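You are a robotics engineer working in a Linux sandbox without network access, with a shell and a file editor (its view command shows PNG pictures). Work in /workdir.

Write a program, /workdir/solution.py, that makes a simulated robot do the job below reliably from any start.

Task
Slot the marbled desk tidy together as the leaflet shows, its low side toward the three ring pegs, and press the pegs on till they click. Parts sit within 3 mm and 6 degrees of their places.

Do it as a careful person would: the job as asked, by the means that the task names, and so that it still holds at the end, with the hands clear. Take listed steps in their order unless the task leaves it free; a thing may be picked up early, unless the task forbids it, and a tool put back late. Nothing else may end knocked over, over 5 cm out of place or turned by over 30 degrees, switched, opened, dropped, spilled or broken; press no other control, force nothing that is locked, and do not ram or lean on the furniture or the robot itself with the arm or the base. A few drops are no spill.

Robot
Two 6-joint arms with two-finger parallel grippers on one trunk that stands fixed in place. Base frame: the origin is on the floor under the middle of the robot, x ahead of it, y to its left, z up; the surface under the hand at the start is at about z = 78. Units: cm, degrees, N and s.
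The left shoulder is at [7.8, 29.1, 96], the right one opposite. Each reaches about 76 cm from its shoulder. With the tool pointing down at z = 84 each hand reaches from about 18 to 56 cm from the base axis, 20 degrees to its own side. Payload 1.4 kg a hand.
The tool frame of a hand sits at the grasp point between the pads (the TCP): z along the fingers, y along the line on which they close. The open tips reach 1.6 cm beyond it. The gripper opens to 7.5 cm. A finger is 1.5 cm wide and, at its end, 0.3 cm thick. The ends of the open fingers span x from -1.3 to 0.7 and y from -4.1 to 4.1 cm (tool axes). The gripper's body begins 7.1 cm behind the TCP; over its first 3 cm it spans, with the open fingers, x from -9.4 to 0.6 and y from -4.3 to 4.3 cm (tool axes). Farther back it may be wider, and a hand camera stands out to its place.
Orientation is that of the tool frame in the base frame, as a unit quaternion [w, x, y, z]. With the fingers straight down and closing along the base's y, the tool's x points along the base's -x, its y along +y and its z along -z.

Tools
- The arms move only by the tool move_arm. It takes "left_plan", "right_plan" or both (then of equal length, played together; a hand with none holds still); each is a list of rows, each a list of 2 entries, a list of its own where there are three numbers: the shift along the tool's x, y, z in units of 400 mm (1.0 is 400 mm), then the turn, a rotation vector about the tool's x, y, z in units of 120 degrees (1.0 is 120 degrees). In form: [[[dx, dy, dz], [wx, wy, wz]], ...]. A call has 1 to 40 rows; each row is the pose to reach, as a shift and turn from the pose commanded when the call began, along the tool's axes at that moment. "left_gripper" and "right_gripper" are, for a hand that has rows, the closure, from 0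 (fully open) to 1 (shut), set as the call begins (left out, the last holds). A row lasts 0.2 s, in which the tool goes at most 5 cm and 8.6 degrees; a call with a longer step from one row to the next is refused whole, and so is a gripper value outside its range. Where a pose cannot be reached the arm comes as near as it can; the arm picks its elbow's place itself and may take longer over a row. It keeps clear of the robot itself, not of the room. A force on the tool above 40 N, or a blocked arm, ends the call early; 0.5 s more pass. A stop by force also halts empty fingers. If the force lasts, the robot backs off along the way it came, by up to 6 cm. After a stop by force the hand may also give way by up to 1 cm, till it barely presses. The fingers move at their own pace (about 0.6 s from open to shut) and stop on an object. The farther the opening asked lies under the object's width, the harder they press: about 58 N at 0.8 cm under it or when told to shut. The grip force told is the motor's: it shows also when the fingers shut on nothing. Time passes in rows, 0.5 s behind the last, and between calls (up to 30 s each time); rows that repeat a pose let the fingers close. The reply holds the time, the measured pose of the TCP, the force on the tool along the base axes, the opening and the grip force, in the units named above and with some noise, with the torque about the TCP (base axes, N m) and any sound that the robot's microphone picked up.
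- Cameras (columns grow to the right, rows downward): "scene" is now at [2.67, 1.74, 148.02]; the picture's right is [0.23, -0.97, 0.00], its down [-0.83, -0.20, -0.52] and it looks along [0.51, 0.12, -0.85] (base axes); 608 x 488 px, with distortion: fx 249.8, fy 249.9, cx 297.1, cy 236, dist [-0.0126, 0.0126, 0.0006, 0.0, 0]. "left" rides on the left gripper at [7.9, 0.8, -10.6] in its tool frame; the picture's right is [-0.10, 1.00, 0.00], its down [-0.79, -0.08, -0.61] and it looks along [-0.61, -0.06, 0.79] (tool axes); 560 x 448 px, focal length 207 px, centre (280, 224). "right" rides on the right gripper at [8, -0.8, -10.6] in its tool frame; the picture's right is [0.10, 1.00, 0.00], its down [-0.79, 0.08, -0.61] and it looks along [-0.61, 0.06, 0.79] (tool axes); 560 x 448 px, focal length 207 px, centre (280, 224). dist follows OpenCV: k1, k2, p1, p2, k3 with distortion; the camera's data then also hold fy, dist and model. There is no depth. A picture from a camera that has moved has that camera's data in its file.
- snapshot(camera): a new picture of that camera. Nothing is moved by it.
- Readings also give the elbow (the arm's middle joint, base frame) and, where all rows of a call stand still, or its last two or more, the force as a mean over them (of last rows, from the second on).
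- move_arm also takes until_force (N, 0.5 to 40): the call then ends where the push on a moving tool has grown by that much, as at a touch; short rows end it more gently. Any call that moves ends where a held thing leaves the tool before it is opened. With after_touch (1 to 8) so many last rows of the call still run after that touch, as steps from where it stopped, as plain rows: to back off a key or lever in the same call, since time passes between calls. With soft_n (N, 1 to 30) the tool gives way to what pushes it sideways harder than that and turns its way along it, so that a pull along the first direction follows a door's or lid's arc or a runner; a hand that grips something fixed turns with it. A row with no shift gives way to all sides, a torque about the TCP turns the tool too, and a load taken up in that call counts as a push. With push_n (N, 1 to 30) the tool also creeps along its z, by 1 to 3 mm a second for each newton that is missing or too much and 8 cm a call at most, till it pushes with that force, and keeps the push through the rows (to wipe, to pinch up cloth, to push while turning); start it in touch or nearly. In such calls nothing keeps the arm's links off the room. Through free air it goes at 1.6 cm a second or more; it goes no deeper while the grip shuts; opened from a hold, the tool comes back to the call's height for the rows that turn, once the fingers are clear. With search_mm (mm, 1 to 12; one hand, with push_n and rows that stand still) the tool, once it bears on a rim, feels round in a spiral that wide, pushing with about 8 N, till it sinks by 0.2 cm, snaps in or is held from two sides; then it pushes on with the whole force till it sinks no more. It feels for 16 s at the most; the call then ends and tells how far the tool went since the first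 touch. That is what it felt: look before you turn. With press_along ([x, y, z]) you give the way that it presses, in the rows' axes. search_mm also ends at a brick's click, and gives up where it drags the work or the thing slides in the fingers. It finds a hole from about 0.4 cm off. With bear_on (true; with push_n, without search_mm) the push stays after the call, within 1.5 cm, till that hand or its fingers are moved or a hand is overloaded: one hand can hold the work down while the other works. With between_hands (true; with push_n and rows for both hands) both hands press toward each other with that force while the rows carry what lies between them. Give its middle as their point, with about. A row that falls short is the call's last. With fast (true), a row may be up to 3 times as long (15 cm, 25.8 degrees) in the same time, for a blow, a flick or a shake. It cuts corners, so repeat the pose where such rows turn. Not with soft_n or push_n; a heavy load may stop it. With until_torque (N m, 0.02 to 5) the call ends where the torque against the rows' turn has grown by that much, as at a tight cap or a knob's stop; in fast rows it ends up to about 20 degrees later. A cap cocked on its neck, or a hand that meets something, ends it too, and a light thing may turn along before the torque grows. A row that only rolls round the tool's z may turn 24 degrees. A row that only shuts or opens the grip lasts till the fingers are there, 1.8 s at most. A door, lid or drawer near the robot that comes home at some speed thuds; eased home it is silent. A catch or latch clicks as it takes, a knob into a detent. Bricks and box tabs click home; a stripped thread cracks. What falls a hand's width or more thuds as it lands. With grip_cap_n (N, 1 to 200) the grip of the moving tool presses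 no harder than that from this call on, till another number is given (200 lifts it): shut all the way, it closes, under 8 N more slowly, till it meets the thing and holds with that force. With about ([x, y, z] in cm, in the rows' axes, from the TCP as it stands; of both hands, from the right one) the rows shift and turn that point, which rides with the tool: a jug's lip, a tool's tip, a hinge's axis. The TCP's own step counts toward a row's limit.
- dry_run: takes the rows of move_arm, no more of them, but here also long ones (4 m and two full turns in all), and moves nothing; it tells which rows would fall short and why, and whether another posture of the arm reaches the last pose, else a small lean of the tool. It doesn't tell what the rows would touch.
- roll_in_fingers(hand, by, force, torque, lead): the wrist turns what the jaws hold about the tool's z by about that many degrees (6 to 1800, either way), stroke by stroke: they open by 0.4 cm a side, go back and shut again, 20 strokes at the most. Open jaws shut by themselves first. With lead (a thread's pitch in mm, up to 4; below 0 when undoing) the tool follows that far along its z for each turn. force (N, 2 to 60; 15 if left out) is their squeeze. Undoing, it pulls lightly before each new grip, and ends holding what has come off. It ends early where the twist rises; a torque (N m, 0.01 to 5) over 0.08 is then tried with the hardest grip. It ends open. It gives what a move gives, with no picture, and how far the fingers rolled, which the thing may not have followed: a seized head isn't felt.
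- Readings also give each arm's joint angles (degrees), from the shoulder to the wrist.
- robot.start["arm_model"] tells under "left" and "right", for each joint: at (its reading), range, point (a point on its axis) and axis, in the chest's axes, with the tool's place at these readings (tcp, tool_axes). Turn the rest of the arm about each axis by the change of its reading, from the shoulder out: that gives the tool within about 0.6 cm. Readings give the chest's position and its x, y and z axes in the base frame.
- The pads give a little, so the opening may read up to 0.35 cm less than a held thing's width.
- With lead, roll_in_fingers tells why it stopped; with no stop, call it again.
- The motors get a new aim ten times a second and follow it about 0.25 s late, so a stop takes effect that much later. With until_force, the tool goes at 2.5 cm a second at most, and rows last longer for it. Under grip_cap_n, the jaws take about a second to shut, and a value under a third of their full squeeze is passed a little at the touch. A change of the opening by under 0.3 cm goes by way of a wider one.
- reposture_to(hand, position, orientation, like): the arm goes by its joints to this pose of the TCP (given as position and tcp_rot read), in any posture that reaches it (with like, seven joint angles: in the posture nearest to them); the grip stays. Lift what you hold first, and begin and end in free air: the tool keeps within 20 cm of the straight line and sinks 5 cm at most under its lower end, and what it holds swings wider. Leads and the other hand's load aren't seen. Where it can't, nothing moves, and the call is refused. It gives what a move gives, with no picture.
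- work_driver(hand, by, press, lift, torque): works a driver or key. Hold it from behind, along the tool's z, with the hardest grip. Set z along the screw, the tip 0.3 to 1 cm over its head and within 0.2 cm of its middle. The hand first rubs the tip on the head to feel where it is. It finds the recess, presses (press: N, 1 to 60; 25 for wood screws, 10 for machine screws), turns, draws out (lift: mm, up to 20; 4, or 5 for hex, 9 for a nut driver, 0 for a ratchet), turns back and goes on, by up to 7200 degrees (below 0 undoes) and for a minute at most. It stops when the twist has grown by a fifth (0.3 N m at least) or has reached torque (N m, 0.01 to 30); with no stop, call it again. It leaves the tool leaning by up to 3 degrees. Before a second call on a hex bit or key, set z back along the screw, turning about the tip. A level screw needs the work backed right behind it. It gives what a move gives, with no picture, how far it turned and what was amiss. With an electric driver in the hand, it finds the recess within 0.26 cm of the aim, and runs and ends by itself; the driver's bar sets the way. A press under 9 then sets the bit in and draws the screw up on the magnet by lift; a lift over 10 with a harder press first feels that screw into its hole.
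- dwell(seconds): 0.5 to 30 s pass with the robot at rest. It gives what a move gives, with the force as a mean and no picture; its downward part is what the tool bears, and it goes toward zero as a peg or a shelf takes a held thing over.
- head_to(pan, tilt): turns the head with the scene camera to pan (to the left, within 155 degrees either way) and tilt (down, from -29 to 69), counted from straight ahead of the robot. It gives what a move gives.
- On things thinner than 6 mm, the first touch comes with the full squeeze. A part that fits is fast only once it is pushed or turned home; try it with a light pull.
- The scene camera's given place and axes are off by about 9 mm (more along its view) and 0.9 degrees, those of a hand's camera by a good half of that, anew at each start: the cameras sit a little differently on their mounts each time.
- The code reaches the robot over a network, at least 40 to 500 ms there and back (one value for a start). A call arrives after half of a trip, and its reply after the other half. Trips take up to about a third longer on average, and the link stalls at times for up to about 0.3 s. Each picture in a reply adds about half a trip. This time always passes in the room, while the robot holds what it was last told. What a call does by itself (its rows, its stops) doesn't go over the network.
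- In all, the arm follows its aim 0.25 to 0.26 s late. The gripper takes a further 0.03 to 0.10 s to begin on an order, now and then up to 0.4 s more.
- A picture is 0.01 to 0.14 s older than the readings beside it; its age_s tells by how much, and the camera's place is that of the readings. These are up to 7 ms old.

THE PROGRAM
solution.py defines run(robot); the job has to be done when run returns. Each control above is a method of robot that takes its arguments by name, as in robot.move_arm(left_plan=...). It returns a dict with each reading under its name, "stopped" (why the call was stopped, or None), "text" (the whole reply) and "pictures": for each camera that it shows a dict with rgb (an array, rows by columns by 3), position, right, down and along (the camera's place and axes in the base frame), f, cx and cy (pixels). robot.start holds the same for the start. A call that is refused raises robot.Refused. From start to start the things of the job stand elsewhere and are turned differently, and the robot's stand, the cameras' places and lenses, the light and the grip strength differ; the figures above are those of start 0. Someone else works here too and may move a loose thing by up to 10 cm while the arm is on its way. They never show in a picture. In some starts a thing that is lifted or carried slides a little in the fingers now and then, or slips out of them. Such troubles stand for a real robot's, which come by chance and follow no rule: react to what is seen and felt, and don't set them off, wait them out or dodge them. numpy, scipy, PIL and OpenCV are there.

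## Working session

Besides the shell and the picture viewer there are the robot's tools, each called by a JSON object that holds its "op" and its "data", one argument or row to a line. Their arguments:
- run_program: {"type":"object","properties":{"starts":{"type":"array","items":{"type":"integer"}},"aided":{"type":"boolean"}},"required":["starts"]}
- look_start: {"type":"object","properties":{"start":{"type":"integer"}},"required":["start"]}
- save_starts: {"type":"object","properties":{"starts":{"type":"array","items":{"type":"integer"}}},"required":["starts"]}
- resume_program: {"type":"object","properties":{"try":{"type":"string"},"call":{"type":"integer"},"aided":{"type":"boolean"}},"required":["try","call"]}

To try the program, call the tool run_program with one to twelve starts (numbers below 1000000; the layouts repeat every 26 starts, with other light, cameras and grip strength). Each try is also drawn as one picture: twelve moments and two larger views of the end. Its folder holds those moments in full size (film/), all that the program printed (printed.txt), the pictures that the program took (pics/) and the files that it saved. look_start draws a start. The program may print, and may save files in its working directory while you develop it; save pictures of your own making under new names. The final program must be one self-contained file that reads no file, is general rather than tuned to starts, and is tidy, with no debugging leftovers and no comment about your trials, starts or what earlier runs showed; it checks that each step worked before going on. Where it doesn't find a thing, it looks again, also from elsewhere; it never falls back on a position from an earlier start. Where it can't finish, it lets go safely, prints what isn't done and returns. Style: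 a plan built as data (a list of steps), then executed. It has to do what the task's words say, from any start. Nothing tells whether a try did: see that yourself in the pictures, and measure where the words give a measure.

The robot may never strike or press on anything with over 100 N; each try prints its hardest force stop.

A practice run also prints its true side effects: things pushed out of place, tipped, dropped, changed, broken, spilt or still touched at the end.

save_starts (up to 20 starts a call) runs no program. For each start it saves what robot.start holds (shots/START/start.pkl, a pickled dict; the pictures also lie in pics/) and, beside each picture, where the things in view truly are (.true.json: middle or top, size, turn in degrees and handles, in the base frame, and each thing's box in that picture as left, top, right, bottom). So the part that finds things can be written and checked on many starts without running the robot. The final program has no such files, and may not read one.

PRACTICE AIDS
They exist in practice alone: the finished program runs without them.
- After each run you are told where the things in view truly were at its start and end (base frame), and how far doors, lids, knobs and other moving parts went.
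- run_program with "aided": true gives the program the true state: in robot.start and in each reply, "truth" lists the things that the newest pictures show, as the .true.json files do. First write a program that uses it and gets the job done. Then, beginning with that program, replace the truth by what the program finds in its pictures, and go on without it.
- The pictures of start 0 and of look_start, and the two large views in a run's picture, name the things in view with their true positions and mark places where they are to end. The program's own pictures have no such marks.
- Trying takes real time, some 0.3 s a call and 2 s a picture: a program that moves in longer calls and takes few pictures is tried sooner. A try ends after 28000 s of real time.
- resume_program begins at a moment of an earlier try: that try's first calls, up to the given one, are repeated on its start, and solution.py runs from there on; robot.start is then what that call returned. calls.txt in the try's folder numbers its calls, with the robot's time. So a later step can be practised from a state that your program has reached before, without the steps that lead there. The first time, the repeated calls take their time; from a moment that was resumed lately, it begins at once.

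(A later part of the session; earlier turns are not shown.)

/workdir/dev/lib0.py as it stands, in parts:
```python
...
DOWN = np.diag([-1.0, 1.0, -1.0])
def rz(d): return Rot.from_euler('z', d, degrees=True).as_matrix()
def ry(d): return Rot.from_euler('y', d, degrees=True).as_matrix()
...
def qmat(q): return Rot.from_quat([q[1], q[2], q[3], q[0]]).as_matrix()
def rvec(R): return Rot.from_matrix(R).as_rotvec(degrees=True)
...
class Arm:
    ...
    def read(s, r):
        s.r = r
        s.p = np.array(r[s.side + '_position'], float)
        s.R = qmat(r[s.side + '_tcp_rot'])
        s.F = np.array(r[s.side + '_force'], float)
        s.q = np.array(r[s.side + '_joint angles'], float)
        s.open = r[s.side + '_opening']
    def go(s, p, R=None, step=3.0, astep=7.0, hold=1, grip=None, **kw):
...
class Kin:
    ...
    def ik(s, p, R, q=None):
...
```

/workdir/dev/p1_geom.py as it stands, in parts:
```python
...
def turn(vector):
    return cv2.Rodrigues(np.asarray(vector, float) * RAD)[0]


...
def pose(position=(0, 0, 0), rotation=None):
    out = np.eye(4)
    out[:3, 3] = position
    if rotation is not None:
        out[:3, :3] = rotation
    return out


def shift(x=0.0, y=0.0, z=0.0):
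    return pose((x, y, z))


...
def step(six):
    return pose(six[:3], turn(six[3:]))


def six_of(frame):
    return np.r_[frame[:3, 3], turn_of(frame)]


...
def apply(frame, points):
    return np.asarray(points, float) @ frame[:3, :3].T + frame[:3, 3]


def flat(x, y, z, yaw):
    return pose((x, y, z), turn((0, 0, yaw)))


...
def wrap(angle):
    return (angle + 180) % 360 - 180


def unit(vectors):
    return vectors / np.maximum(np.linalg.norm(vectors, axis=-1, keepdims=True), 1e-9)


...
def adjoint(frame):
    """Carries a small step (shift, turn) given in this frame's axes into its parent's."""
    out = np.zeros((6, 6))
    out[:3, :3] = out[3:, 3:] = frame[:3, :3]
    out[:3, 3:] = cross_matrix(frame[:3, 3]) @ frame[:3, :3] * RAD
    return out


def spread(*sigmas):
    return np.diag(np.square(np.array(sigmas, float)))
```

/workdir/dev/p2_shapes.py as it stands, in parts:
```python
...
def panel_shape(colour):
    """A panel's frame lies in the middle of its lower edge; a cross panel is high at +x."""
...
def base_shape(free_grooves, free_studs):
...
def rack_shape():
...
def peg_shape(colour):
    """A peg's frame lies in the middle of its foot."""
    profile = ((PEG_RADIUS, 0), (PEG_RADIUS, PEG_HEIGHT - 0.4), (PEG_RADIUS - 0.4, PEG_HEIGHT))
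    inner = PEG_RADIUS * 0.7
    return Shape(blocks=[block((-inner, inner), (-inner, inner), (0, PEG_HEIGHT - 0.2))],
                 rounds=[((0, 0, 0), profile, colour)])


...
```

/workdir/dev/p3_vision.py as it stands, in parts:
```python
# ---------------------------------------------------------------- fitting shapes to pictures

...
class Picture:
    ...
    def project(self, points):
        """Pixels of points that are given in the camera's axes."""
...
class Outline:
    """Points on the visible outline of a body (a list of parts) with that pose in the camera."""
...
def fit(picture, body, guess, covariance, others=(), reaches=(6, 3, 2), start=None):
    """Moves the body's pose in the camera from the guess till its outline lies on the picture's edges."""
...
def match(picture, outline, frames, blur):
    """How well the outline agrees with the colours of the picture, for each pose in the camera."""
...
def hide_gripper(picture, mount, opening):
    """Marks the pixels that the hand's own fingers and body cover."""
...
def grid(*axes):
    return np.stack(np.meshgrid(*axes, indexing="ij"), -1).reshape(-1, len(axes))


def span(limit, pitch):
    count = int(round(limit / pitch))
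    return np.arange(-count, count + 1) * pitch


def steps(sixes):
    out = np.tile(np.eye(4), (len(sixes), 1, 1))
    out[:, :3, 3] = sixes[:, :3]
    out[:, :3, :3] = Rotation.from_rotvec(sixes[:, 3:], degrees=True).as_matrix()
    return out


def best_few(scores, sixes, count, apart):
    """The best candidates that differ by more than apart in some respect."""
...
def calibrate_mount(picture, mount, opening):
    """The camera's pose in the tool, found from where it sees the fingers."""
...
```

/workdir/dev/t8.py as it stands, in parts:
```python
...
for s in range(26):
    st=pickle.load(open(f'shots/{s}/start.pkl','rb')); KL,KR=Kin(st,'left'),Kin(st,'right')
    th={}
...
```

View /workdir/pics/a.png

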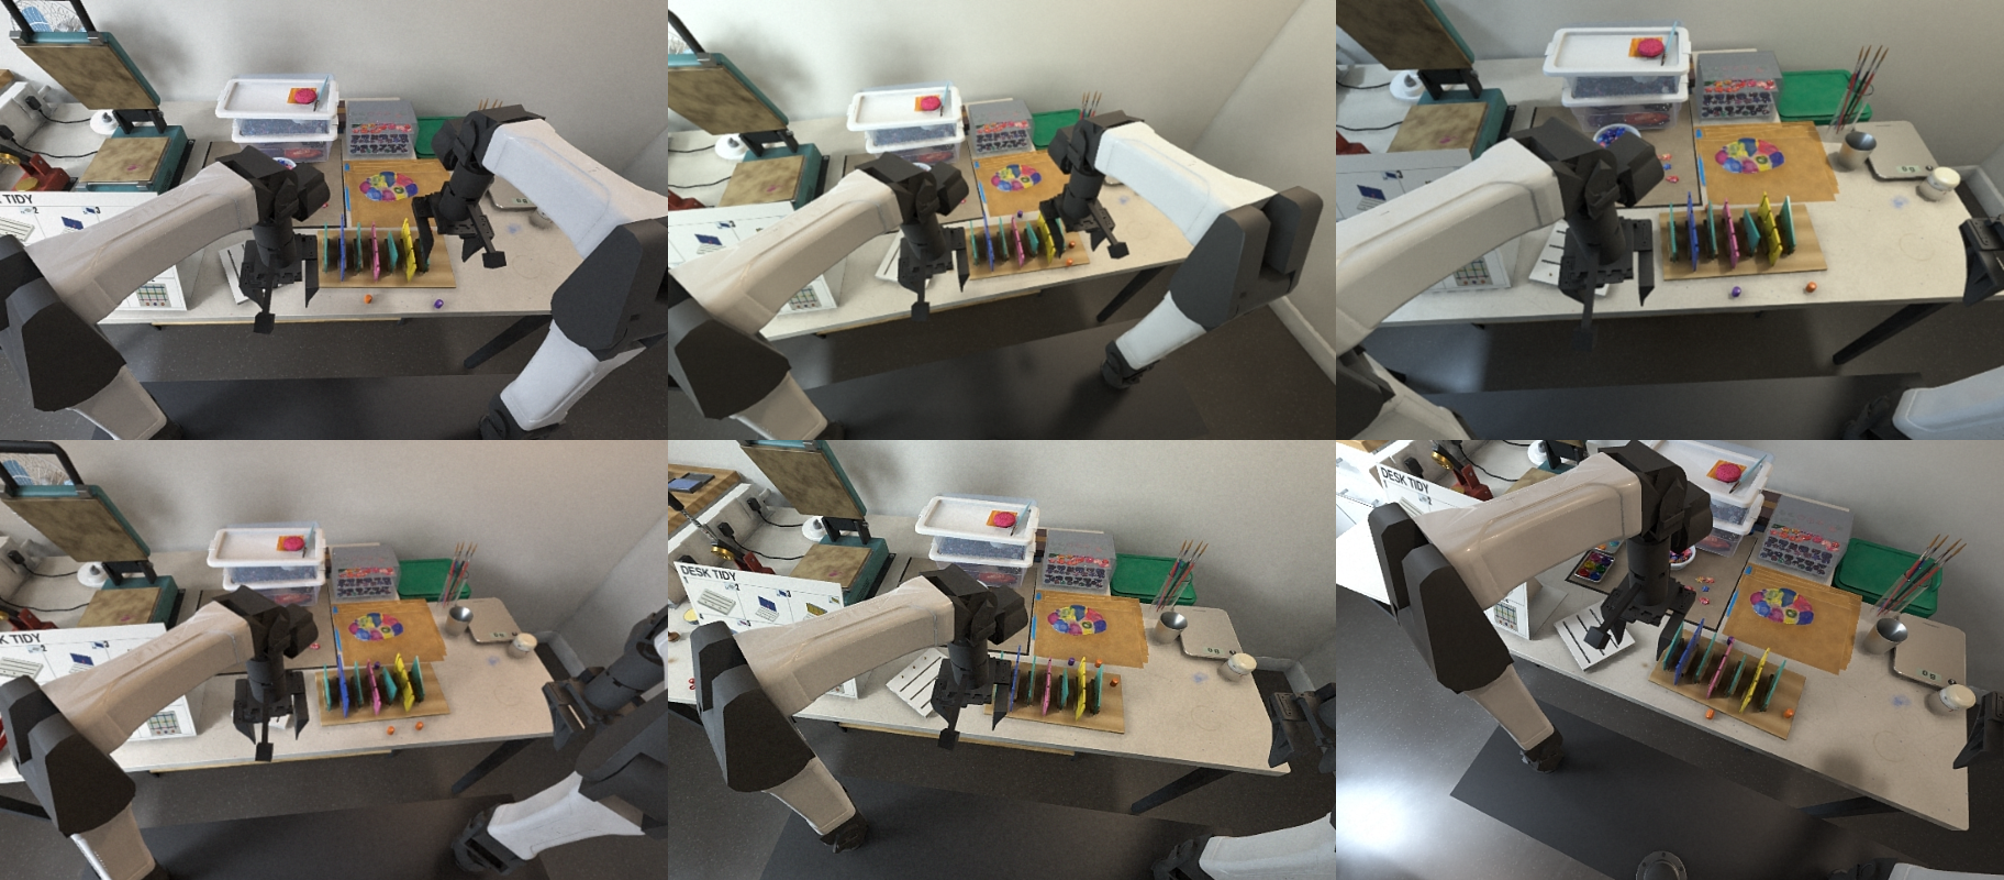

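```bash
cd /workdir
cat > dev/e2.py <<'E'
def run(robot):
    log=[]; L=Arm(robot,'left',log); L.quiet=True
    R=rz(30)@ry(-25)@DOWN; p=np.array([42,26,96.])
    L.go(p,R)
    seq=[]
    for ax in (1,0,2):
        e=R[:,1] if ax==1 else np.eye(3)[2] if ax==2 else rz(30)[:,0]
        for d in [.1,.2,.3,.4,.5,.6,.7,.8,.7,.6,.5,.4,.3,.2,.1,0,-.1,-.2,-.3,-.4,0]:
            L.go(p+d*e,R,hold=0)
    for d in [.3,.6,.9,1.2,1.5,1.8,1.5,1.2,.9,.6,.3,0,-.3,-.6,0]:
        L.go(p,rz(d)@R,hold=0)
    for k in range(3): L.go(p,R,hold=2)
    for d in range(1,9): L.go(p-[0,0,d*.5],R,hold=0)
    pickle.dump((robot.start,log),open('log.pkl','wb'))
E
cat dev/lib0.py dev/e2.py > solution.py
```

```text
(no output)
```

{"op": "run_program", "data": {
  "starts": [0]
}}

```text
start 0: the program ran to its end; ended at 84 s after 90 calls; force stops 0; side effects: none; picture: runs/009_start0/film.png
truly, at the start (base frame, cm): tidy base middle [48.3, 28.7, 79.2], turned 139.0 degrees; long panel middle [43.5, -0.9, 81.7], turned 0.0 degrees; long panel middle [43.5, -9.7, 82.5], turned 0.0 degrees; long panel middle [43.5, 7.9, 83.2], turned 0.0 degrees; cross panel middle [43.5, 12.3, 83.1], turned 0.0 degrees; cross panel middle [43.5, 3.5, 83.1], turned 0.0 degrees; cross panel middle [43.5, -5.3, 83.1], turned 180.0 degrees; cross panel middle [43.5, -14.1, 83.1], turned 0.0 degrees; ring peg middle [54.5, -8.5, 79.1], turned 50.0 degrees; ring peg middle [31.8, -10.1, 79.1], turned -11.0 degrees; ring peg middle [30.0, -15.4, 79.1], turned 154.0 degrees; panel board middle [43.5, -3.5, 79.4], turned -90.0 degrees; dial middle [57.5, -56.0, 82.8], turned to 0.0 degrees (shut 0.0, open 355.0); kitchen timer middle [57.5, -56.0, 79.7], turned -90.0 degrees; heart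 charm middle [65.1, 11.1, 78.5], turned -90.0 degrees; rose charm middle [66.5, 16.5, 78.5], turned -90.0 degrees
truly, at the end (base frame, cm): tidy base middle [48.3, 28.7, 79.2], turned 139.0 degrees; long panel middle [43.5, -0.9, 81.7], turned 0.0 degrees; long panel middle [43.5, -9.7, 82.5], turned 0.0 degrees; long panel middle [43.5, 7.9, 83.2], turned 0.0 degrees; cross panel middle [43.5, 12.3, 83.1], turned 0.0 degrees; cross panel middle [43.5, 3.5, 83.1], turned 0.0 degrees; cross panel middle [43.5, -5.3, 83.1], turned 180.0 degrees; cross panel middle [43.5, -14.1, 83.1], turned 0.0 degrees; ring peg middle [54.5, -8.5, 79.1], turned 50.0 degrees; ring peg middle [31.8, -10.1, 79.1], turned -11.0 degrees; ring peg middle [30.0, -15.4, 79.1], turned 154.0 degrees; rose charm middle [66.5, 16.5, 78.5], turned -90.0 degrees; heart charm middle [65.1, 11.1, 78.5], turned -90.0 degrees; bottle top middle [60.2, 48.7, 79.1], turned -90.0 degrees; panel board middle [43.5, -3.5, 79.4], turned -90.0 degrees; steel cap dish middle [63.8, 46.8, 78.9], turned -90.0 degrees
truly, parts that move: dial turns from 0 (shut) to 355 (open) degrees: 0 at the start, 0 to 0 on the way, 0 at the end
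```

```bash
cd /workdir && cat > dev/t10.py <<'E'
exec(open('dev/lib0.py').read())
st,log=pickle.load(open('runs/009_start0/log.pkl','rb')); K=Kin(st,'left')
R0=log[0][3]; p0=log[0][2]; F=np.c_[rz(30)[:,0],rz(30)[:,1],[0,0,1]]
for i,(k,s,cp,cR,r) in enumerate(log):
    p=np.array(r['left_position']);R=qmat(r['left_tcp_rot']); q=np.array(r['left_joint angles'])[K.k]
    qc=K.ik(cp,cR,q)[0]; qm=K.ik(p,R,q)[0]
    if i<22 or i>40: print(i,(cp-p0)@F,(p-p0)@F,rvec(R@cR.T).round(1),'lag',qm-qc,np.round(r['left_force']))
print(log[-1][4]['text'])
E
python3 dev/t10.py
```

```text
0 [0. 0. 0.] [0.07 0.04 0.  ] [-0.2  0.1 -0.4] lag [-0.26  0.06 -0.08 -0.05 -0.4  -0.53] [-5.  1. -2.]
1 [0.  0.1 0. ] [0.08 0.04 0.03] [-0.2 -0.  -0.3] lag [-0.12  0.13 -0.21 -0.04 -0.3  -0.31] [-2. -0. -0.]
2 [-0.   0.2  0. ] [0.04 0.16 0.01] [-0.2  0.1 -0.1] lag [-0.13  0.13 -0.19  0.07 -0.33 -0.17] [ 3. -1.  0.]
3 [0.  0.3 0. ] [0.04 0.16 0.01] [-0.2  0.1 -0.1] lag [ 0.01  0.27 -0.37  0.13 -0.28 -0.05] [ 3. -0.  1.]
4 [-0.   0.4  0. ] [-0.06  0.4  -0.02] [-0.2  0.2 -0.1] lag [-0.05  0.06 -0.08  0.18 -0.23 -0.09] [ 4. -2.  2.]
5 [0.  0.5 0. ] [-0.05  0.47 -0.1 ] [-0.2  0.2 -0. ] lag [-0.01  0.14  0.02  0.05 -0.21  0.06] [ 3. -1.  2.]
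6 [0.  0.6 0. ] [ 0.    0.62 -0.08] [-0.2  0.2  0. ] lag [-0.13  0.13 -0.01  0.04 -0.23 -0.03] [ 3. -1.  3.]
7 [-0.   0.7  0. ] [ 0.03  0.73 -0.14] [-0.1  0.2  0. ] lag [-0.12  0.22  0.02 -0.04 -0.12 -0.04] [ 2. -1.  1.]
8 [0.  0.8 0. ] [ 0.04  0.88 -0.16] [-0.1  0.2  0. ] lag [-0.2   0.19  0.11 -0.11 -0.14 -0.11] [ 3. -1.  1.]
9 [-0.   0.7  0. ] [-0.    0.78 -0.13] [-0.1  0.3 -0.1] lag [-0.15  0.11  0.12 -0.04 -0.16 -0.2 ] [-1. -0. -1.]
10 [0.  0.6 0. ] [-0.02  0.71 -0.09] [ 0.   0.1 -0.2] lag [-0.16 -0.07  0.26 -0.14 -0.14 -0.35] [ 0.  1. -1.]
11 [0.  0.5 0. ] [0.09 0.5  0.02] [-0.1 -0.  -0.1] lag [-0.15  0.1  -0.16 -0.03 -0.17 -0.21] [-3.  2. -1.]
12 [-0.   0.4  0. ] [0.09 0.5  0.03] [-0.1 -0.  -0.1] lag [-0.29 -0.05 -0.01 -0.07 -0.22 -0.34] [-2.  1. -1.]
13 [0.  0.3 0. ] [ 0.04  0.31 -0.05] [-0.1  0.1 -0.2] lag [-0.14  0.12 -0.04 -0.05 -0.24 -0.31] [-3.  1. -0.]
14 [-0.   0.2  0. ] [ 0.04  0.19 -0.04] [-0.2 -0.  -0.3] lag [-0.13  0.01  0.08 -0.22 -0.3  -0.32] [-3.  1. -1.]
15 [0.  0.1 0. ] [ 0.07  0.16 -0.01] [-0.2 -0.  -0.3] lag [-0.26 -0.05  0.09 -0.2  -0.35 -0.44] [-3.  2. -1.]
16 [0. 0. 0.] [0.04 0.05 0.03] [-0.2 -0.  -0.3] lag [-0.21 -0.09  0.05 -0.11 -0.33 -0.39] [-3.  1. -1.]
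17 [-0.  -0.1  0. ] [ 0.02 -0.11  0.04] [-0.2 -0.  -0.3] lag [-0.11 -0.05 -0.03 -0.05 -0.29 -0.29] [-3.  0. -1.]
18 [ 0.  -0.2  0. ] [-0.02 -0.16  0.03] [-0.2  0.1 -0.3] lag [-0.16 -0.09  0.02  0.04 -0.35 -0.32] [-4.  1. -3.]
19 [-0.  -0.3  0. ] [-0.05 -0.29  0.04] [-0.2  0.1 -0.3] lag [-0.08 -0.1   0.    0.08 -0.33 -0.25] [-2.  2. -2.]
20 [ 0.  -0.4  0. ] [ 0.02 -0.34  0.04] [-0.2  0.1 -0.3] lag [-0.24 -0.05 -0.05  0.04 -0.38 -0.4 ] [-2.  2. -1.]
21 [0. 0. 0.] [-0.04 -0.01 -0.03] [-0.3  0.2 -0.1] lag [-0.1   0.06 -0.05  0.1  -0.36 -0.13] [ 6. -2.  1.]
41 [-0.4 -0.   0. ] [-0.44  0.01 -0.11] [-0.2  0.3 -0.2] lag [-0.1   0.17 -0.01  0.09 -0.31 -0.23] [ 3. -1.  2.]
42 [0. 0. 0.] [-0.05  0.04  0.  ] [-0.1  0.1 -0.1] lag [-0.08 -0.07  0.06  0.07 -0.21 -0.15] [-4. -0. -1.]
43 [0.  0.  0.1] [-0.04  0.03  0.  ] [-0.1  0.1  0. ] lag [-0.08 -0.04  0.25 -0.16 -0.17 -0.01] [-3.  0. -1.]
44 [0.  0.  0.2] [ 0.04 -0.03  0.14] [-0.2 -0.  -0.1] lag [-0.1   0.03  0.11 -0.26 -0.26 -0.15] [-3. -0. -1.]
45 [0.  0.  0.3] [ 0.04 -0.    0.21] [-0.2 -0.  -0.1] lag [-0.15  0.    0.21 -0.34 -0.27 -0.2 ] [-2.  0. -2.]
46 [0.  0.  0.4] [ 0.04 -0.05  0.31] [-0.2 -0.  -0.1] lag [-0.1   0.08  0.12 -0.29 -0.27 -0.17] [-1.  1. -1.]
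47 [0.  0.  0.5] [ 0.06 -0.06  0.49] [-0.2 -0.  -0.1] lag [-0.1   0.11 -0.1  -0.11 -0.28 -0.17] [-4.  1. -2.]
48 [0.  0.  0.6] [-0.01 -0.    0.54] [-0.2  0.1 -0.1] lag [-0.12  0.01  0.1  -0.11 -0.32 -0.16] [ 1. -1. -0.]
49 [0.  0.  0.7] [-0.01 -0.01  0.53] [-0.2  0.1 -0.1] lag [-0.12  0.05  0.31 -0.36 -0.32 -0.17] [ 1. -0. -0.]
50 [0.  0.  0.8] [0.02 0.02 0.67] [-0.2  0.2  0. ] lag [-0.15  0.17  0.05 -0.08 -0.24 -0.05] [ 0. -0. -2.]
51 [0.  0.  0.7] [ 0.01 -0.02  0.65] [-0.1  0.1 -0.1] lag [-0.07  0.12 -0.05 -0.01 -0.2  -0.13] [-1.  1. -2.]
52 [0.  0.  0.6] [ 0.01 -0.02  0.62] [-0.1  0.1 -0.1] lag [-0.07  0.11 -0.19  0.14 -0.2  -0.13] [ 2. -1.  1.]
53 [0.  0.  0.5] [-0.03  0.02  0.49] [-0.1  0.1 -0.1] lag [-0.07 -0.02  0.02  0.05 -0.2  -0.13] [ 2. -1.  2.]
54 [0.  0.  0.4] [-0.05  0.01  0.36] [-0.1  0.2 -0.2] lag [-0.05  0.06 -0.02  0.11 -0.25 -0.21] [ 2. -0.  1.]
55 [0.  0.  0.3] [-0.09  0.09  0.22] [-0.2  0.2 -0.1] lag [-0.12 -0.1   0.25 -0.   -0.26 -0.16] [-1. -0. -0.]
56 [0.  0.  0.2] [-0.04  0.05  0.16] [-0.1  0.1 -0.1] lag [-0.1  -0.07  0.15 -0.03 -0.21 -0.16] [ 0. -0.  2.]
57 [0.  0.  0.1] [-0.12  0.05  0.06] [-0.1  0.2 -0.2] lag [-0.03 -0.11  0.18  0.09 -0.25 -0.19] [ 1. -1.  1.]
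58 [0. 0. 0.] [-0.09  0.02  0.01] [-0.2  0.1 -0.1] lag [-0.06 -0.16  0.14  0.04 -0.3  -0.11] [ 0. -0.  1.]
59 [ 0.   0.  -0.1] [-0.04 -0.02 -0.1 ] [-0.2  0.1 -0.1] lag [-0.06 -0.01 -0.01  0.04 -0.3  -0.11] [ 0.  0. -0.]
60 [ 0.   0.  -0.2] [-0.07  0.03 -0.22] [-0.2  0.1 -0.1] lag [-0.1  -0.12  0.17 -0.04 -0.32 -0.15] [0. 0. 0.]
61 [ 0.   0.  -0.3] [ 0.03  0.05 -0.24] [-0.2  0.1 -0.1] lag [-0.23 -0.02 -0.13  0.12 -0.36 -0.28] [ 4. -2.  2.]
62 [ 0.   0.  -0.4] [-0.06  0.06 -0.41] [-0.2  0.2 -0.1] lag [-0.12 -0.03  0.01  0.17 -0.26 -0.16] [ 2. -0.  0.]
63 [0. 0. 0.] [ 0.03 -0.02 -0.12] [-0.2 -0.  -0.3] lag [-0.12  0.03  0.25 -0.4  -0.3  -0.3 ] [-2.  1. -1.]
64 [0. 0. 0.] [ 0.02 -0.07 -0.07] [-0.3 -0.1 -0.2] lag [-0.06  0.02  0.14 -0.31 -0.31 -0.18] [-5.  1. -2.]
65 [0. 0. 0.] [ 0.03 -0.05 -0.06] [-0.3 -0.1 -0.5] lag [-0.12 -0.04  0.19 -0.4  -0.43 -0.52] [-1.  1. -1.]
66 [0. 0. 0.] [ 0.02 -0.08 -0.05] [ 0.  -0.2 -0.2] lag [ 0.09 -0.    0.16 -0.35 -0.01 -0.17] [-6.  1. -2.]
67 [0. 0. 0.] [ 0.06 -0.04 -0.03] [-0.  -0.2 -0.2] lag [-0.02 -0.05  0.17 -0.38 -0.08 -0.21] [ 0. -1. -1.]
68 [0. 0. 0.] [ 0.06 -0.04 -0.03] [-0.  -0.2 -0.5] lag [-0.04 -0.1   0.23 -0.49 -0.19 -0.52] [-0.  0.  1.]
69 [0. 0. 0.] [ 0.02 -0.07 -0.06] [-0.4 -0.2 -0.5] lag [-0.13 -0.15  0.34 -0.57 -0.52 -0.52] [-0.  0. -0.]
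70 [0. 0. 0.] [ 0.02 -0.07 -0.05] [-0.4 -0.2 -0.2] lag [-0.11 -0.1   0.26 -0.44 -0.42 -0.2 ] [ 0. -0. -1.]
71 [0. 0. 0.] [ 0.02 -0.07 -0.05] [-0.4 -0.2  0.1] lag [-0.09 -0.06  0.2  -0.34 -0.31  0.11] [2. 1. 0.]
72 [0. 0. 0.] [ 0.05  0.02 -0.06] [-0.2 -0.1  0.1] lag [-0.16 -0.05  0.21 -0.29 -0.19 -0.04] [2. 0. 1.]
73 [0. 0. 0.] [ 0.04  0.03 -0.09] [-0.3  0.  -0. ] lag [-0.22  0.02  0.17 -0.24 -0.33 -0.14] [ 3. -2.  1.]
74 [0. 0. 0.] [ 0.02  0.02 -0.04] [-0.3  0.   0.3] lag [-0.16  0.04  0.03 -0.02 -0.21  0.21] [ 1. -0.  1.]
75 [0. 0. 0.] [ 0.02  0.05 -0.06] [-0.2  0.1  0.1] lag [-0.16  0.02  0.08 -0.05 -0.18  0.03] [ 3. -2. -1.]
76 [0. 0. 0.] [-0.01 -0.01 -0.06] [0.  0.1 0.1] lag [ 0.01  0.16 -0.08  0.1   0.02  0.11] [ 1. -1.  1.]
77 [0. 0. 0.] [-0.    0.04 -0.07] [0.2 0.2 0.2] lag [ 0.03  0.18 -0.08  0.17  0.2   0.19] [2. 0. 1.]
78 [0. 0. 0.] [-0.02  0.02 -0.07] [ 0.1  0.1 -0. ] lag [ 0.02  0.08  0.04  0.03  0.06 -0.04] [-2.  1. -1.]
79 [0. 0. 0.] [-0.03  0.02 -0.07] [ 0.1  0.1 -0. ] lag [ 0.04  0.09  0.03  0.03  0.06 -0.03] [-1. -1. -0.]
80 [0. 0. 0.] [-0.03  0.02 -0.07] [ 0.1  0.1 -0. ] lag [ 0.04  0.09  0.03  0.03  0.06 -0.03] [-1.  1. -0.]
81 [0. 0. 0.] [-0.02  0.01 -0.07] [ 0.1  0.1 -0. ] lag [ 0.04  0.11  0.01  0.04  0.06 -0.03] [-0.  1. -1.]
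82 [ 0.   0.  -0.5] [-0.05  0.01 -0.37] [ 0.1  0.1 -0. ] lag [ 0.08  0.01 -0.34  0.49  0.07  0.01] [0. 0. 2.]
83 [ 0.  0. -1.] [-0.07  0.03 -0.99] [ 0.1  0.3 -0.1] lag [ 0.04  0.07 -0.16  0.36  0.   -0.03] [ 0. -0.  2.]
84 [ 0.   0.  -1.5] [-0.04 -0.01 -1.47] [ 0.1  0.3 -0.1] lag [ 0.06  0.18 -0.33  0.44  0.01 -0.01] [-0.  0.  1.]
85 [ 0.  0. -2.] [-0.09 -0.01 -1.95] [ 0.1  0.3 -0.1] lag [ 0.1   0.1  -0.28  0.48  0.02  0.03] [-2.  1.  0.]
86 [ 0.   0.  -2.5] [-0.01 -0.06 -2.47] [ 0.1  0.3 -0.1] lag [ 0.09  0.29 -0.47  0.47  0.02  0.03] [0. 1. 1.]
87 [ 0.  0. -3.] [-0.04  0.05 -2.94] [ 0.1  0.3 -0. ] lag [-0.01  0.06 -0.26  0.45  0.   -0.05] [1. 0. 1.]
88 [ 0.   0.  -3.5] [ 0.01 -0.03 -3.4 ] [ 0.1  0.3 -0.1] lag [ 0.03  0.23 -0.57  0.61 -0.   -0.04] [ 0. -0.  1.]
89 [ 0.  0. -4.] [-0.08 -0.02 -3.9 ] [ 0.1  0.3 -0.1] lag [ 0.12  0.08 -0.39  0.6   0.03  0.05] [-0.  0.  2.]
clock: 83.7
left_position: [41.94, 25.94, 92.1]
left_tcp_rot: [0.207, -0.252, 0.944, 0.057]
left_force: [-0.3, 0.1, 1.8]
left_torque: [-0.01, 0.02, -0.05]
left_opening: 7.5
left_finger_force: 0.1
left_joint angles: [9.5, 10.6, 0.0, 106.8, 43.0, 105.6, 36.6]
left_elbow: [12.8, 28.89, 121.93]
right_position: [27.53, -44.09, 99.89]
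right_tcp_rot: [0.0, 0.001, 1.0, -0.005]
right_force: [-0.9, 0.1, 0.3]
right_torque: [-0.01, 0.01, 0.01]
right_opening: 7.5
right_finger_force: 0.0
right_joint angles: [-28.3, 4.9, 0.0, 95.3, 79.6, 90.5, -28.1]
right_elbow: [9.68, -31.99, 122.31]
left joints allow a turn about the tool's z of: [160.0, -80.0]
chest position: [-0.0, 0.01, 96.0]
chest axes: [[1.0, 0.0, 0.0], [0.0, 1.0, 0.0], [0.0, 0.0, 1.0]]
head pan, tilt: [13.5, 58.7]
```

```bash
cd /workdir && cat > dev/p4_arm.py <<'E'
# ---------------------------------------------------------------- the arms

class Trouble(Exception):
    """A step did not go as planned."""


def hand(position, heading=0.0, tilt=0.0):
    """A tool pose: fingers down and closing across the heading, then tilted to point along it."""
    return pose(position, turn((0, 0, heading)) @ turn((0, -tilt, 0)) @ np.diag([-1.0, 1.0, -1.0]))


def between(one, other, part):
    return one @ step(part * six_of(inv(one) @ other))


# What makes a tool lie elsewhere than it is read, and how large each part may be.
JOINT_ZERO, SAG, STAND, WRIST, LOCAL = slice(0, 6), slice(6, 9), slice(9, 15), slice(15, 21), slice(21, 27)
LOCAL_SIZES = np.array([0.12, 0.12, 0.12, 0.25, 0.25, 0.25])
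ERROR_SIZES = np.r_[0.7, 0.7, 0.7, 3.5, 3.5, 3.5, [0.25] * 3, [1.2] * 3, [0.5] * 3, [0.2] * 3, [0.7] * 3, LOCAL_SIZES]
STRAIGHTEST_ELBOW = 14.0
FULL_OPENING = 7.5


class Arm:
    """Moves one hand. Its poses are true ones: the readings, corrected by the estimated errors."""

    def __init__(self, robot, side, errors):
        self.robot, self.side, self.errors = robot, side, errors
        start, model = robot.start, robot.start["arm_model"][side]
        chest = pose(start["chest position"], np.array(start["chest axes"], float).T)
        self.used = np.linalg.norm(model["axis"], axis=1) > 0.5
        self.zero, self.limits = np.array(model["at"])[self.used], np.array(model["range"])[self.used]
        self.limits[2, 0] = STRAIGHTEST_ELBOW
        self.axes = unit(np.array(model["axis"])[self.used] @ chest[:3, :3].T)
        self.points = apply(chest, model["point"])[self.used]
        self.tool_at_zero = chest @ pose(model["tcp"], Rotation.from_matrix(np.array(model["tool_axes"]).T).as_matrix())
        self.holds = None
        self.read(start)
        self.told_mount = inv(self.reading) @ Picture(start["pictures"][side]).camera
        self.mount, self.looked_from = self.told_mount, self.reading

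    def read(self, reply):
        w, x, y, z = reply[self.side + "_tcp_rot"]
        self.joints = np.array(reply[self.side + "_joint angles"], float)[self.used]
        self.take_reading(pose(reply[self.side + "_position"], Rotation.from_quat((x, y, z, w)).as_matrix()))
        self.force = np.array(reply[self.side + "_force"], float)
        self.opening, self.squeeze = reply[self.side + "_opening"], reply[self.side + "_finger_force"]

    def take_reading(self, reading):
        self.reading = reading
        self.joints = self.solve(reading, self.joints, self.as_read)[0]

    def as_read(self, joints):
        """The tool's pose by the robot's own model, and its steps (in its own axes) per degree of each joint."""
        frame, axes, points = np.eye(4), np.empty((6, 3)), np.empty((6, 3))
        for i, angle in enumerate(joints - self.zero):
            axes[i], points[i] = frame[:3, :3] @ self.axes[i], apply(frame, self.points[i])
            rotation = turn(self.axes[i] * angle)
            frame = frame @ pose(self.points[i] - rotation @ self.points[i], rotation)
        frame = frame @ self.tool_at_zero
        rates = np.c_[np.cross(axes, frame[:3, 3] - points) * RAD @ frame[:3, :3], axes @ frame[:3, :3]]
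        return frame, rates.T, points

    def truly(self, joints):
        """The tool's true pose, its steps per degree of each joint, and per unit of each error."""
        frame, rates, points = self.as_read(joints)
        masses = np.array([points[1:3].mean(0), points[2:4].mean(0), points[4], (points[5] + frame[:3, 3]) / 2])
        axis = frame[:3, :3] @ rates[3:, 1]
        loads = np.array([np.cross(masses[i:] - points[i + 1], (0, 0, -0.09)).sum(0) @ axis for i in range(3)])
        bent = joints + self.errors[JOINT_ZERO]
        bent[1:4] += self.errors[SAG] * loads
        frame, rates, _ = self.as_read(bent)
        foot = pose(self.points[0])
        stand = foot @ step(self.errors[STAND])
        frame = stand @ inv(foot) @ frame @ step(self.errors[WRIST] + self.errors[LOCAL])
        return frame, rates, np.hstack([rates, rates[:, 1:4] * loads, adjoint(inv(frame) @ stand), np.eye(6), np.eye(6)])

    @property
    def tool(self):
        return self.truly(self.joints)[0]

    def bearing(self, point):
        return np.arctan2(*(np.asarray(point)[:2] - self.points[0, :2])[::-1]) / RAD

    def solve(self, target, joints=None, model=None):
        """The joint angles for a pose, and by how many degrees they keep clear of their limits."""
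        if joints is None:
            bearing = self.bearing(target[:3, 3])
            heading = np.arctan2(-target[0, 1], target[1, 1]) / RAD
            joints = np.array([-bearing, 30, 90, 55, 90, wrap(heading - bearing)])
        for _ in range(20):
            frame, rates, _ = (model or self.truly)(joints)
            miss = six_of(inv(frame) @ target)
            if np.abs(miss).max() < 0.003:
                return joints, min((joints - self.limits[:, 0]).min(), (self.limits[:, 1] - joints).min())
            change = np.linalg.solve(rates.T @ rates + 1e-4 * np.eye(6), rates.T @ miss)
            joints = joints + change * min(1, 25 / np.abs(change).max())
        return joints, -99.0

    def room(self, *targets):
        """The least clearance from the joint limits at these poses, in degrees; below 0 if one is out of reach."""
        least = np.inf
        for target in targets:
            least = min(least, self.solve(target)[1])
            if least < 0:
                break
        return least

    def send(self, path, opening=None, **options):
        """Runs through a path of joint angles, a row for each; returns the last reply."""
        readings = [self.as_read(joints)[0] for joints in path]
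        if opening is not None:
            options[self.side + "_gripper"] = float(np.clip(1 - opening / FULL_OPENING, 0, 1))
        origin = self.reading
        while readings:
            sixes = [six_of(inv(origin) @ reading) for reading in readings[:40]]
            count = next((i for i, six in enumerate(sixes) if np.linalg.norm(six[3:]) > 110), len(sixes))
            rows = [[(six[:3] / 40).tolist(), (six[3:] / 120).tolist()] for six in sixes[:count]]
            reply = self.robot.move_arm(**{self.side + "_plan": rows}, **options)
            self.read(reply)
            if reply["stopped"] or "out of reach" in reply["text"]:
                break
            origin, readings = readings[count - 1], readings[count:]
        return reply

    def line(self, target, pace=2.0, rest=0, **options):
        """Goes straight to the pose, by pace cm or three times as many degrees a row."""
        start = self.tool
        way = six_of(inv(start) @ target)
        count = int(np.ceil(max(np.linalg.norm(way[:3]) / pace, np.linalg.norm(way[3:]) / (3 * pace), 0.1)))
        path = [self.joints]
        for i in range(count):
            joints, room = self.solve(start @ step(way * (i + 1) / count), path[-1])
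            if room < -1:
                raise Trouble(f"the {self.side} arm cannot reach far enough")
            path.append(joints)
        return self.send(path[1:] + path[-1:] * rest, **options)

    def swing(self, target, **options):
        """Goes to the pose by the joints, with a soft start and end."""
        joints, room = self.solve(target)
        if room < 0:
            raise Trouble(f"the {self.side} arm cannot reach far enough")
        rates = np.array([self.as_read(self.joints + part * (joints - self.joints))[1] @ (joints - self.joints)
                          for part in np.linspace(0, 1, 7)])
        count = max(np.linalg.norm(rates[:, :3], axis=1).max() / 2.6, np.linalg.norm(rates[:, 3:], axis=1).max() / 4.8)
        parts = (1 - np.cos(np.linspace(0, np.pi, int(count) + 3)[1:])) / 2
        reply = self.send([self.joints + part * (joints - self.joints) for part in parts], **options)
        if reply["stopped"]:
            raise Trouble(f"the {self.side} arm was stopped: {reply['stopped']}")
        return reply

    def settle(self, target, within=(0.1, 0.1, 0.1), tries=5):
        """Goes to the pose, and nudges the hand till it rests that near to it along the tool's axes."""
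        for _ in range(tries):
            miss = six_of(inv(self.tool) @ target)
            if (np.abs(miss) < np.r_[within, 0.4, 0.4, 0.4]).all():
                break
            self.line(target, pace=1.0)

    def grip(self, opening, **options):
        return self.send([self.joints] * 2, opening, **options)


E
cat > dev/p5_world.py <<'E'
# ---------------------------------------------------------------- where things are

TABLE = 78.0
PACKED = (("teal", 0), ("blue", 0), ("teal", 0), ("pink", 0), ("teal", 180), ("yellow", 0), ("teal", 0))
UNKNOWN = spread(3, 3, 10)                    # x, y and yaw of a thing that has just been spotted
NUDGED = spread(0.25, 0.25, 1.0)
FIT_FLOOR = spread(0.015, 0.015, 0.015, 0.04, 0.04, 0.04)


class Thing:
    """It lies on the table (where is x, y and yaw, place the rest), or sits at place on a thing or in a hand."""

    def __init__(self, name, shape, colour=None, on=None, place=None):
        self.name, self.shape, self.colour = name, shape, colour
        self.on, self.place = on, np.eye(4) if place is None else place
        self.where = self.index = None
        self.known = on is not None

    @property
    def frame(self):
        if self.on is None:
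            return flat(*self.where[:2], TABLE, self.where[2]) @ self.place
        return (self.on.tool if isinstance(self.on, Arm) else self.on.frame) @ self.place


class World:
    """A Kalman filter over the errors of the arms and of the head's camera, and the places of loose things."""

    def __init__(self, robot):
        self.robot = robot
        self.rack = Thing("rack", rack_shape(), place=shift(z=BOARD_HEIGHT))
        self.base = Thing("base", base_shape(GROOVE_Y, STUD_X), place=shift(z=BASE_HEIGHT))
        self.panels = [Thing(colour + " panel", panel_shape(colour), colour, self.rack, flat(0, y, 0, yaw))
                       for (colour, yaw), y in zip(PACKED, RACK_Y)]
        self.pegs = [Thing(colour + " peg", peg_shape(colour), colour) for colour in ("orange", "purple", "orange")]
        self.things = [self.rack, self.base] + self.panels + self.pegs
        sizes = np.r_[ERROR_SIZES, ERROR_SIZES, 0.8, 0.8, 1.2, 0.8, 0.8, 0.8, np.ones(3 * len(self.things))]
        self.state, self.covariance = np.zeros(len(sizes)), spread(*sizes)
        count = len(ERROR_SIZES)
        self.index = {"left": np.arange(count), "right": count + np.arange(count), "scene": 2 * count + np.arange(6)}
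        self.left, self.right = Arm(robot, "left", self.state[:count]), Arm(robot, "right", self.state[count:2 * count])
        for number, thing in enumerate(self.things):
            first = 2 * count + 6 + 3 * number
            thing.index, thing.where = first + np.arange(3), self.state[first:first + 3]

    def arm_of(self, camera):
        return {"left": self.left, "right": self.right}.get(camera)

    def body(self, thing):
        return [(thing.shape, np.eye(4))] + [(part.shape, part.place) for part in self.things if part.on is thing]

    def loosen(self, thing, by=NUDGED):
        self.covariance[np.ix_(thing.index, thing.index)] += by

    def put(self, thing, where, covariance=UNKNOWN):
        """Starts afresh with a thing that lies on the table."""
        thing.on, thing.known, thing.where[:] = None, True, where
        self.covariance[thing.index] = self.covariance[:, thing.index] = 0
        self.loosen(thing, covariance)

    def picture(self, camera, data=None):
        """Takes a picture. The part of an arm's error that follows no rule fades as the hand moves on."""
        picture = Picture(data or self.robot.snapshot(camera=camera)["pictures"][camera])
        picture.name, picture.told, arm = camera, picture.camera, self.arm_of(camera)
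        if arm:
            arm.take_reading(picture.told @ inv(arm.told_mount))
            picture.joints = arm.joints
            hide_gripper(picture, arm.mount, arm.opening)
            moved, arm.looked_from = six_of(inv(arm.looked_from) @ arm.reading), arm.reading
            kept = 0.9 * np.exp(-np.linalg.norm(moved / (12, 12, 12, 30, 30, 30)))
            local = self.index[camera][LOCAL]
            self.state[local] *= kept
            self.covariance[local] *= kept
            self.covariance[:, local] *= kept
            self.covariance[local, local] += (1 - kept ** 2) * LOCAL_SIZES ** 2
        self.camera(picture)
        return picture

    def camera(self, picture):
        """Brings the picture's camera pose up to date; returns its steps per unit of the state."""
        rates, arm = np.zeros((6, len(self.state))), self.arm_of(picture.name)
        if arm:
            tool, _, by_error = arm.truly(picture.joints)
            picture.camera = tool @ arm.mount
            rates[:, self.index[picture.name]] = adjoint(inv(arm.mount)) @ by_error
        else:
            picture.camera = picture.told @ step(self.state[self.index["scene"]])
            rates[:, self.index["scene"]] = np.eye(6)
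        return rates

    def expect(self, picture, thing):
        """The pose in the camera of a thing on the table, and its steps per unit of the state."""
        by_camera = self.camera(picture)
        frame = inv(picture.camera) @ thing.frame
        rates = -adjoint(inv(frame)) @ by_camera
        rates[:, thing.index] = adjoint(inv(thing.frame) @ shift(*thing.where[:2], TABLE))[:, [0, 1, 5]]
        return frame, rates

    def others(self, picture, thing):
        """The parts that may hide the thing, with their poses in the camera."""
        seen = inv(picture.camera)
        return [(other.shape, seen @ other.frame) for other in self.things
                if other.known and thing not in (other, other.on)]

    def measure(self, picture, thing):
        """Fits a thing on the table near its expected place; changes nothing."""
        guess, rates = self.expect(picture, thing)
        doubt = rates @ self.covariance @ rates.T + FIT_FLOOR
        return search(picture, self.body(thing), guess, doubt, self.others(picture, thing))

    def accept(self, picture, thing, found):
        before = self.state.copy()
        for _ in range(3):
            guess, rates = self.expect(picture, thing)
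            doubt = rates @ self.covariance @ rates.T + FIT_FLOOR
            gain = self.covariance @ rates.T @ np.linalg.inv(doubt)
            self.state[:] = before + gain @ (six_of(inv(guess) @ found.frame) + rates @ (self.state - before))
        self.covariance -= gain @ (doubt - np.linalg.inv(found.information + np.linalg.inv(doubt))) @ gain.T
        self.covariance = (self.covariance + self.covariance.T) / 2
        self.camera(picture)

    def see(self, picture, thing, share=0.55, count=40):
        """Measures a thing on the table; tells whether it was where it was expected."""
        found = self.measure(picture, thing)
        seen = found.share >= share and found.count >= count
        note("see", picture.name, thing.name, "%.2f" % found.share, found.count)
        if seen:
            self.accept(picture, thing, found)
        return seen

    def sweep(self, picture, thing, sixes, blur, share):
        """Tries the thing at many places (shifts and a yaw) on the table; tells whether one fits."""
        self.camera(picture)
        frames = inv(picture.camera) @ steps(sixes + (0, 0, TABLE, 0, 0, 0)) @ thing.place
        middle = inv(picture.camera) @ shift(*sixes[:, :2].mean(0), TABLE) @ thing.place
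        outline = Outline(picture, self.body(thing), middle, spacing=picture.f[0] * 2.5 / middle[2, 3], clip=False)
        scores = match(picture, outline, frames, blur)
        saved, tries = (self.state.copy(), self.covariance.copy(), thing.known), []
        for i in best_few(scores, sixes, 6, (2, 2, 1, 1, 1, 12)):
            self.put(thing, sixes[i, [0, 1, 5]], spread(0.5, 0.5, 3))
            tries.append((self.measure(picture, thing), sixes[i, [0, 1, 5]]))
        found, where = max(tries, key=lambda t: t[0].count * t[0].share)
        note("sweep", picture.name, thing.name, [("%.2f" % f.share, f.count) for f, w in tries], where)
        if found.share < share or found.count < 60:
            self.state[:], self.covariance, thing.known = saved
            return False
        self.put(thing, where)
        self.accept(picture, thing, found)
        return True


E
cat >> dev/p3_vision.py <<'E'
def search(picture, body, guess, covariance, others=()):
    """Like fit, but first tries out all the poses that the covariance allows, a few pixels apart."""
    outline = Outline(picture, body, guess, others, spacing=10)
    starts = [guess]
    if len(outline.points) >= 10:
        root = np.linalg.cholesky(covariance)
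        pixels = [picture.project(apply(guess @ step(0.01 * six), outline.points)).ravel() for six in (0 * root[0], *root.T)]
        _, sizes, ways = np.linalg.svd((np.array(pixels[1:]) - pixels[0]).T * 100, full_matrices=False)
        sizes /= np.sqrt(len(outline.points))
        pitch = 3.0
        while np.prod(1 + 2 * np.rint(2.6 * sizes / pitch)) > 40000:
            pitch *= 1.1
        shifts = grid(*(span(2.6 * size, pitch) for size in sizes))
        shifts = shifts[np.linalg.norm(shifts / sizes, axis=1) < 3.3]
        if len(shifts) > 1:
            frames = guess @ steps(shifts / sizes @ ways @ root.T)
            scores = match(picture, outline, frames, pitch / 2)
            starts = [frames[i] for i in best_few(scores, shifts, 3, 2.2 * pitch)]
    fits = [fit(picture, body, guess, covariance, others, (7, 4, 2.5, 2), start) for start in starts]
    return max(fits, key=lambda f: f.count)


E
cat > dev/load.py <<'E'
for f in ('p1_geom','p2_shapes','p3_vision','p4_arm','p5_world','dbg'): exec(open(f'dev/{f}.py').read())
def note(*a): print('   ',*a)
class Fake:
    def __init__(s,st): s.start=st
def truth(s):
    th={}
    for c in ['scene','left','right']:
        for t in json.load(open(f'shots/{s}/pics/000_{c}.true.json'))['things']: th[(t['name'],tuple(t['centre']))]=t
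    return list(th.values())
E
cat > dev/t11.py <<'E'
exec(open('dev/load.py').read())
for s in eval(sys.argv[1]):
    st=pickle.load(open(f'shots/{s}/start.pkl','rb')); T={t['name']:t for t in truth(s)}
    t0=time.time(); w=World(Fake(st))
    for a in (w.left,w.right):
        a.mount=inv(calibrate_mount(Picture(st['pictures'][a.side]),a.mount,7.5).frame)
    p=w.picture('scene',st['pictures']['scene'])
    ok=w.sweep(p,w.rack,grid(45+span(16,.8),-8+span(26,.8),[0],[0],[0],span(8,4)),1.2,.4)
    r=T['panel board']; t1=time.time()
    e1=w.rack.where-[*r['centre'][:2],r['yaw']+90]
    pl=w.picture('left',st['pictures']['left']); ok2=w.see(pl,w.rack); t2=time.time()
    ok3=w.sweep(pl,w.base,grid(w.rack.where[0]+2+span(15,.75),w.rack.where[1]+37+span(15,.75),[0],[0],[0],span(180,5)),2.0,.6)
    b=T['tidy base']; e=w.base.where-[*b['centre'][:2],b['yaw']]; e[2]=wrap(e[2])
    print(s,ok,ok2,ok3,e1,e,'t %.1f %.1f %.1f'%(t1-t0,t2-t1,time.time()-t2))
E
python3 dev/t11.py 'range(8)'
```

```text
    sweep scene rack [('0.64', 154), ('0.64', 153), ('0.67', 160), ('0.65', 161), ('0.56', 134), ('0.24', 59)] [39.4 -4.8  0. ]
    see left rack 0.74 264
    sweep left base [('0.98', 135), ('0.72', 107), ('0.41', 40), ('0.72', 108), ('0.46', 59), ('0.42', 42)] [ 46.79  27.97 135.  ]
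0 True True True [-1.88 -0.94  0.46] [-1.96 -0.96  0.5 ] t 1.5 0.3 1.4
    sweep scene rack [('0.84', 224), ('0.82', 220), ('0.76', 202), ('0.84', 228), ('0.32', 87), ('0.84', 224)] [45. -4.  0.]
    see left rack 0.72 239
    sweep left base [('0.81', 163), ('0.69', 149), ('0.44', 114), ('0.64', 98), ('0.40', 82), ('0.81', 163)] [43.6  31.85 70.  ]
1 True True True [ 0.43 -0.32 -0.65] [ 0.61 -0.15 -0.84] t 1.3 0.2 1.8
    sweep scene rack [('0.60', 145), ('0.58', 140), ('0.57', 136), ('0.59', 142), ('0.59', 141), ('0.23', 56)] [ 49.8 -16.8   0. ]
    see left rack 0.74 160
    sweep left base [('0.88', 83), ('0.46', 63), ('0.24', 38), ('0.41', 63), ('0.24', 33), ('0.53', 50)] [47.42 18.71 25.  ]
2 True True True [ 0.44 -0.48  0.74] [ 0.19 -0.47 -0.12] t 1.6 0.2 1.8
    sweep scene rack [('0.65', 180), ('0.65', 180), ('0.65', 179), ('0.62', 172), ('0.29', 81), ('0.62', 175)] [37.8 -8.   0. ]
    see left rack 0.79 294
    sweep left base [('0.99', 102), ('0.71', 65), ('0.40', 41), ('0.51', 61), ('0.72', 66), ('0.21', 29)] [  46.57   23.51 -105.  ]
3 True True True [-0.38  0.16  0.71] [-0.39  0.4   1.27] t 1.8 0.4 2.1
    sweep scene rack [('0.61', 165), ('0.62', 165), ('0.60', 162), ('0.61', 164), ('0.60', 162), ('0.22', 59)] [32.2 -4.   4. ]
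    see left rack 0.70 321
    sweep left base [('0.94', 120), ('0.63', 79), ('0.94', 120), ('0.94', 120), ('0.49', 82), ('0.49', 64)] [  45.1    29.17 -165.  ]
4 True True True [-0.7   1.23 -0.43] [-0.57  0.74 -0.2 ] t 1.7 0.4 2.0
    sweep scene rack [('0.65', 165), ('0.66', 166), ('0.66', 169), ('0.61', 154), ('0.31', 79), ('0.23', 58)] [ 53. -12.   4.]
    see left rack 0.69 218
    sweep left base [('0.99', 189), ('0.48', 116), ('0.62', 91), ('0.59', 93), ('0.73', 146), ('0.38', 45)] [ 47.18  25.34 100.  ]
5 True True True [1.76 1.45 0.97] [0.5  1.13 0.64] t 1.7 0.3 2.0
    sweep scene rack [('0.52', 106), ('0.21', 43), ('0.53', 110), ('0.54', 108), ('0.52', 107), ('0.51', 105)] [ 45. -20.  -4.]
    see left rack 0.73 181
    sweep left base [('0.93', 98), ('0.33', 52), ('0.34', 29), ('0.34', 37), ('0.33', 36), ('0.74', 73)] [ 49.25  14.4  -25.  ]
6 True True True [-0.61  1.02  0.58] [-0.21  0.82  0.72] t 1.3 0.2 1.8
    sweep scene rack [('0.69', 160), ('0.68', 159), ('0.68', 157), ('0.26', 59), ('0.67', 154), ('0.59', 133)] [ 47.4 -13.6   0. ]
    see left rack 0.68 206
    sweep left base [('0.94', 163), ('0.48', 99), ('0.28', 60), ('0.61', 111), ('0.94', 162), ('0.58', 114)] [ 47.64  21.06 150.  ]
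7 True True True [-0.13 -0.39 -0.01] [ 0.12 -0.13 -0.4 ] t 1.7 0.3 1.6
```

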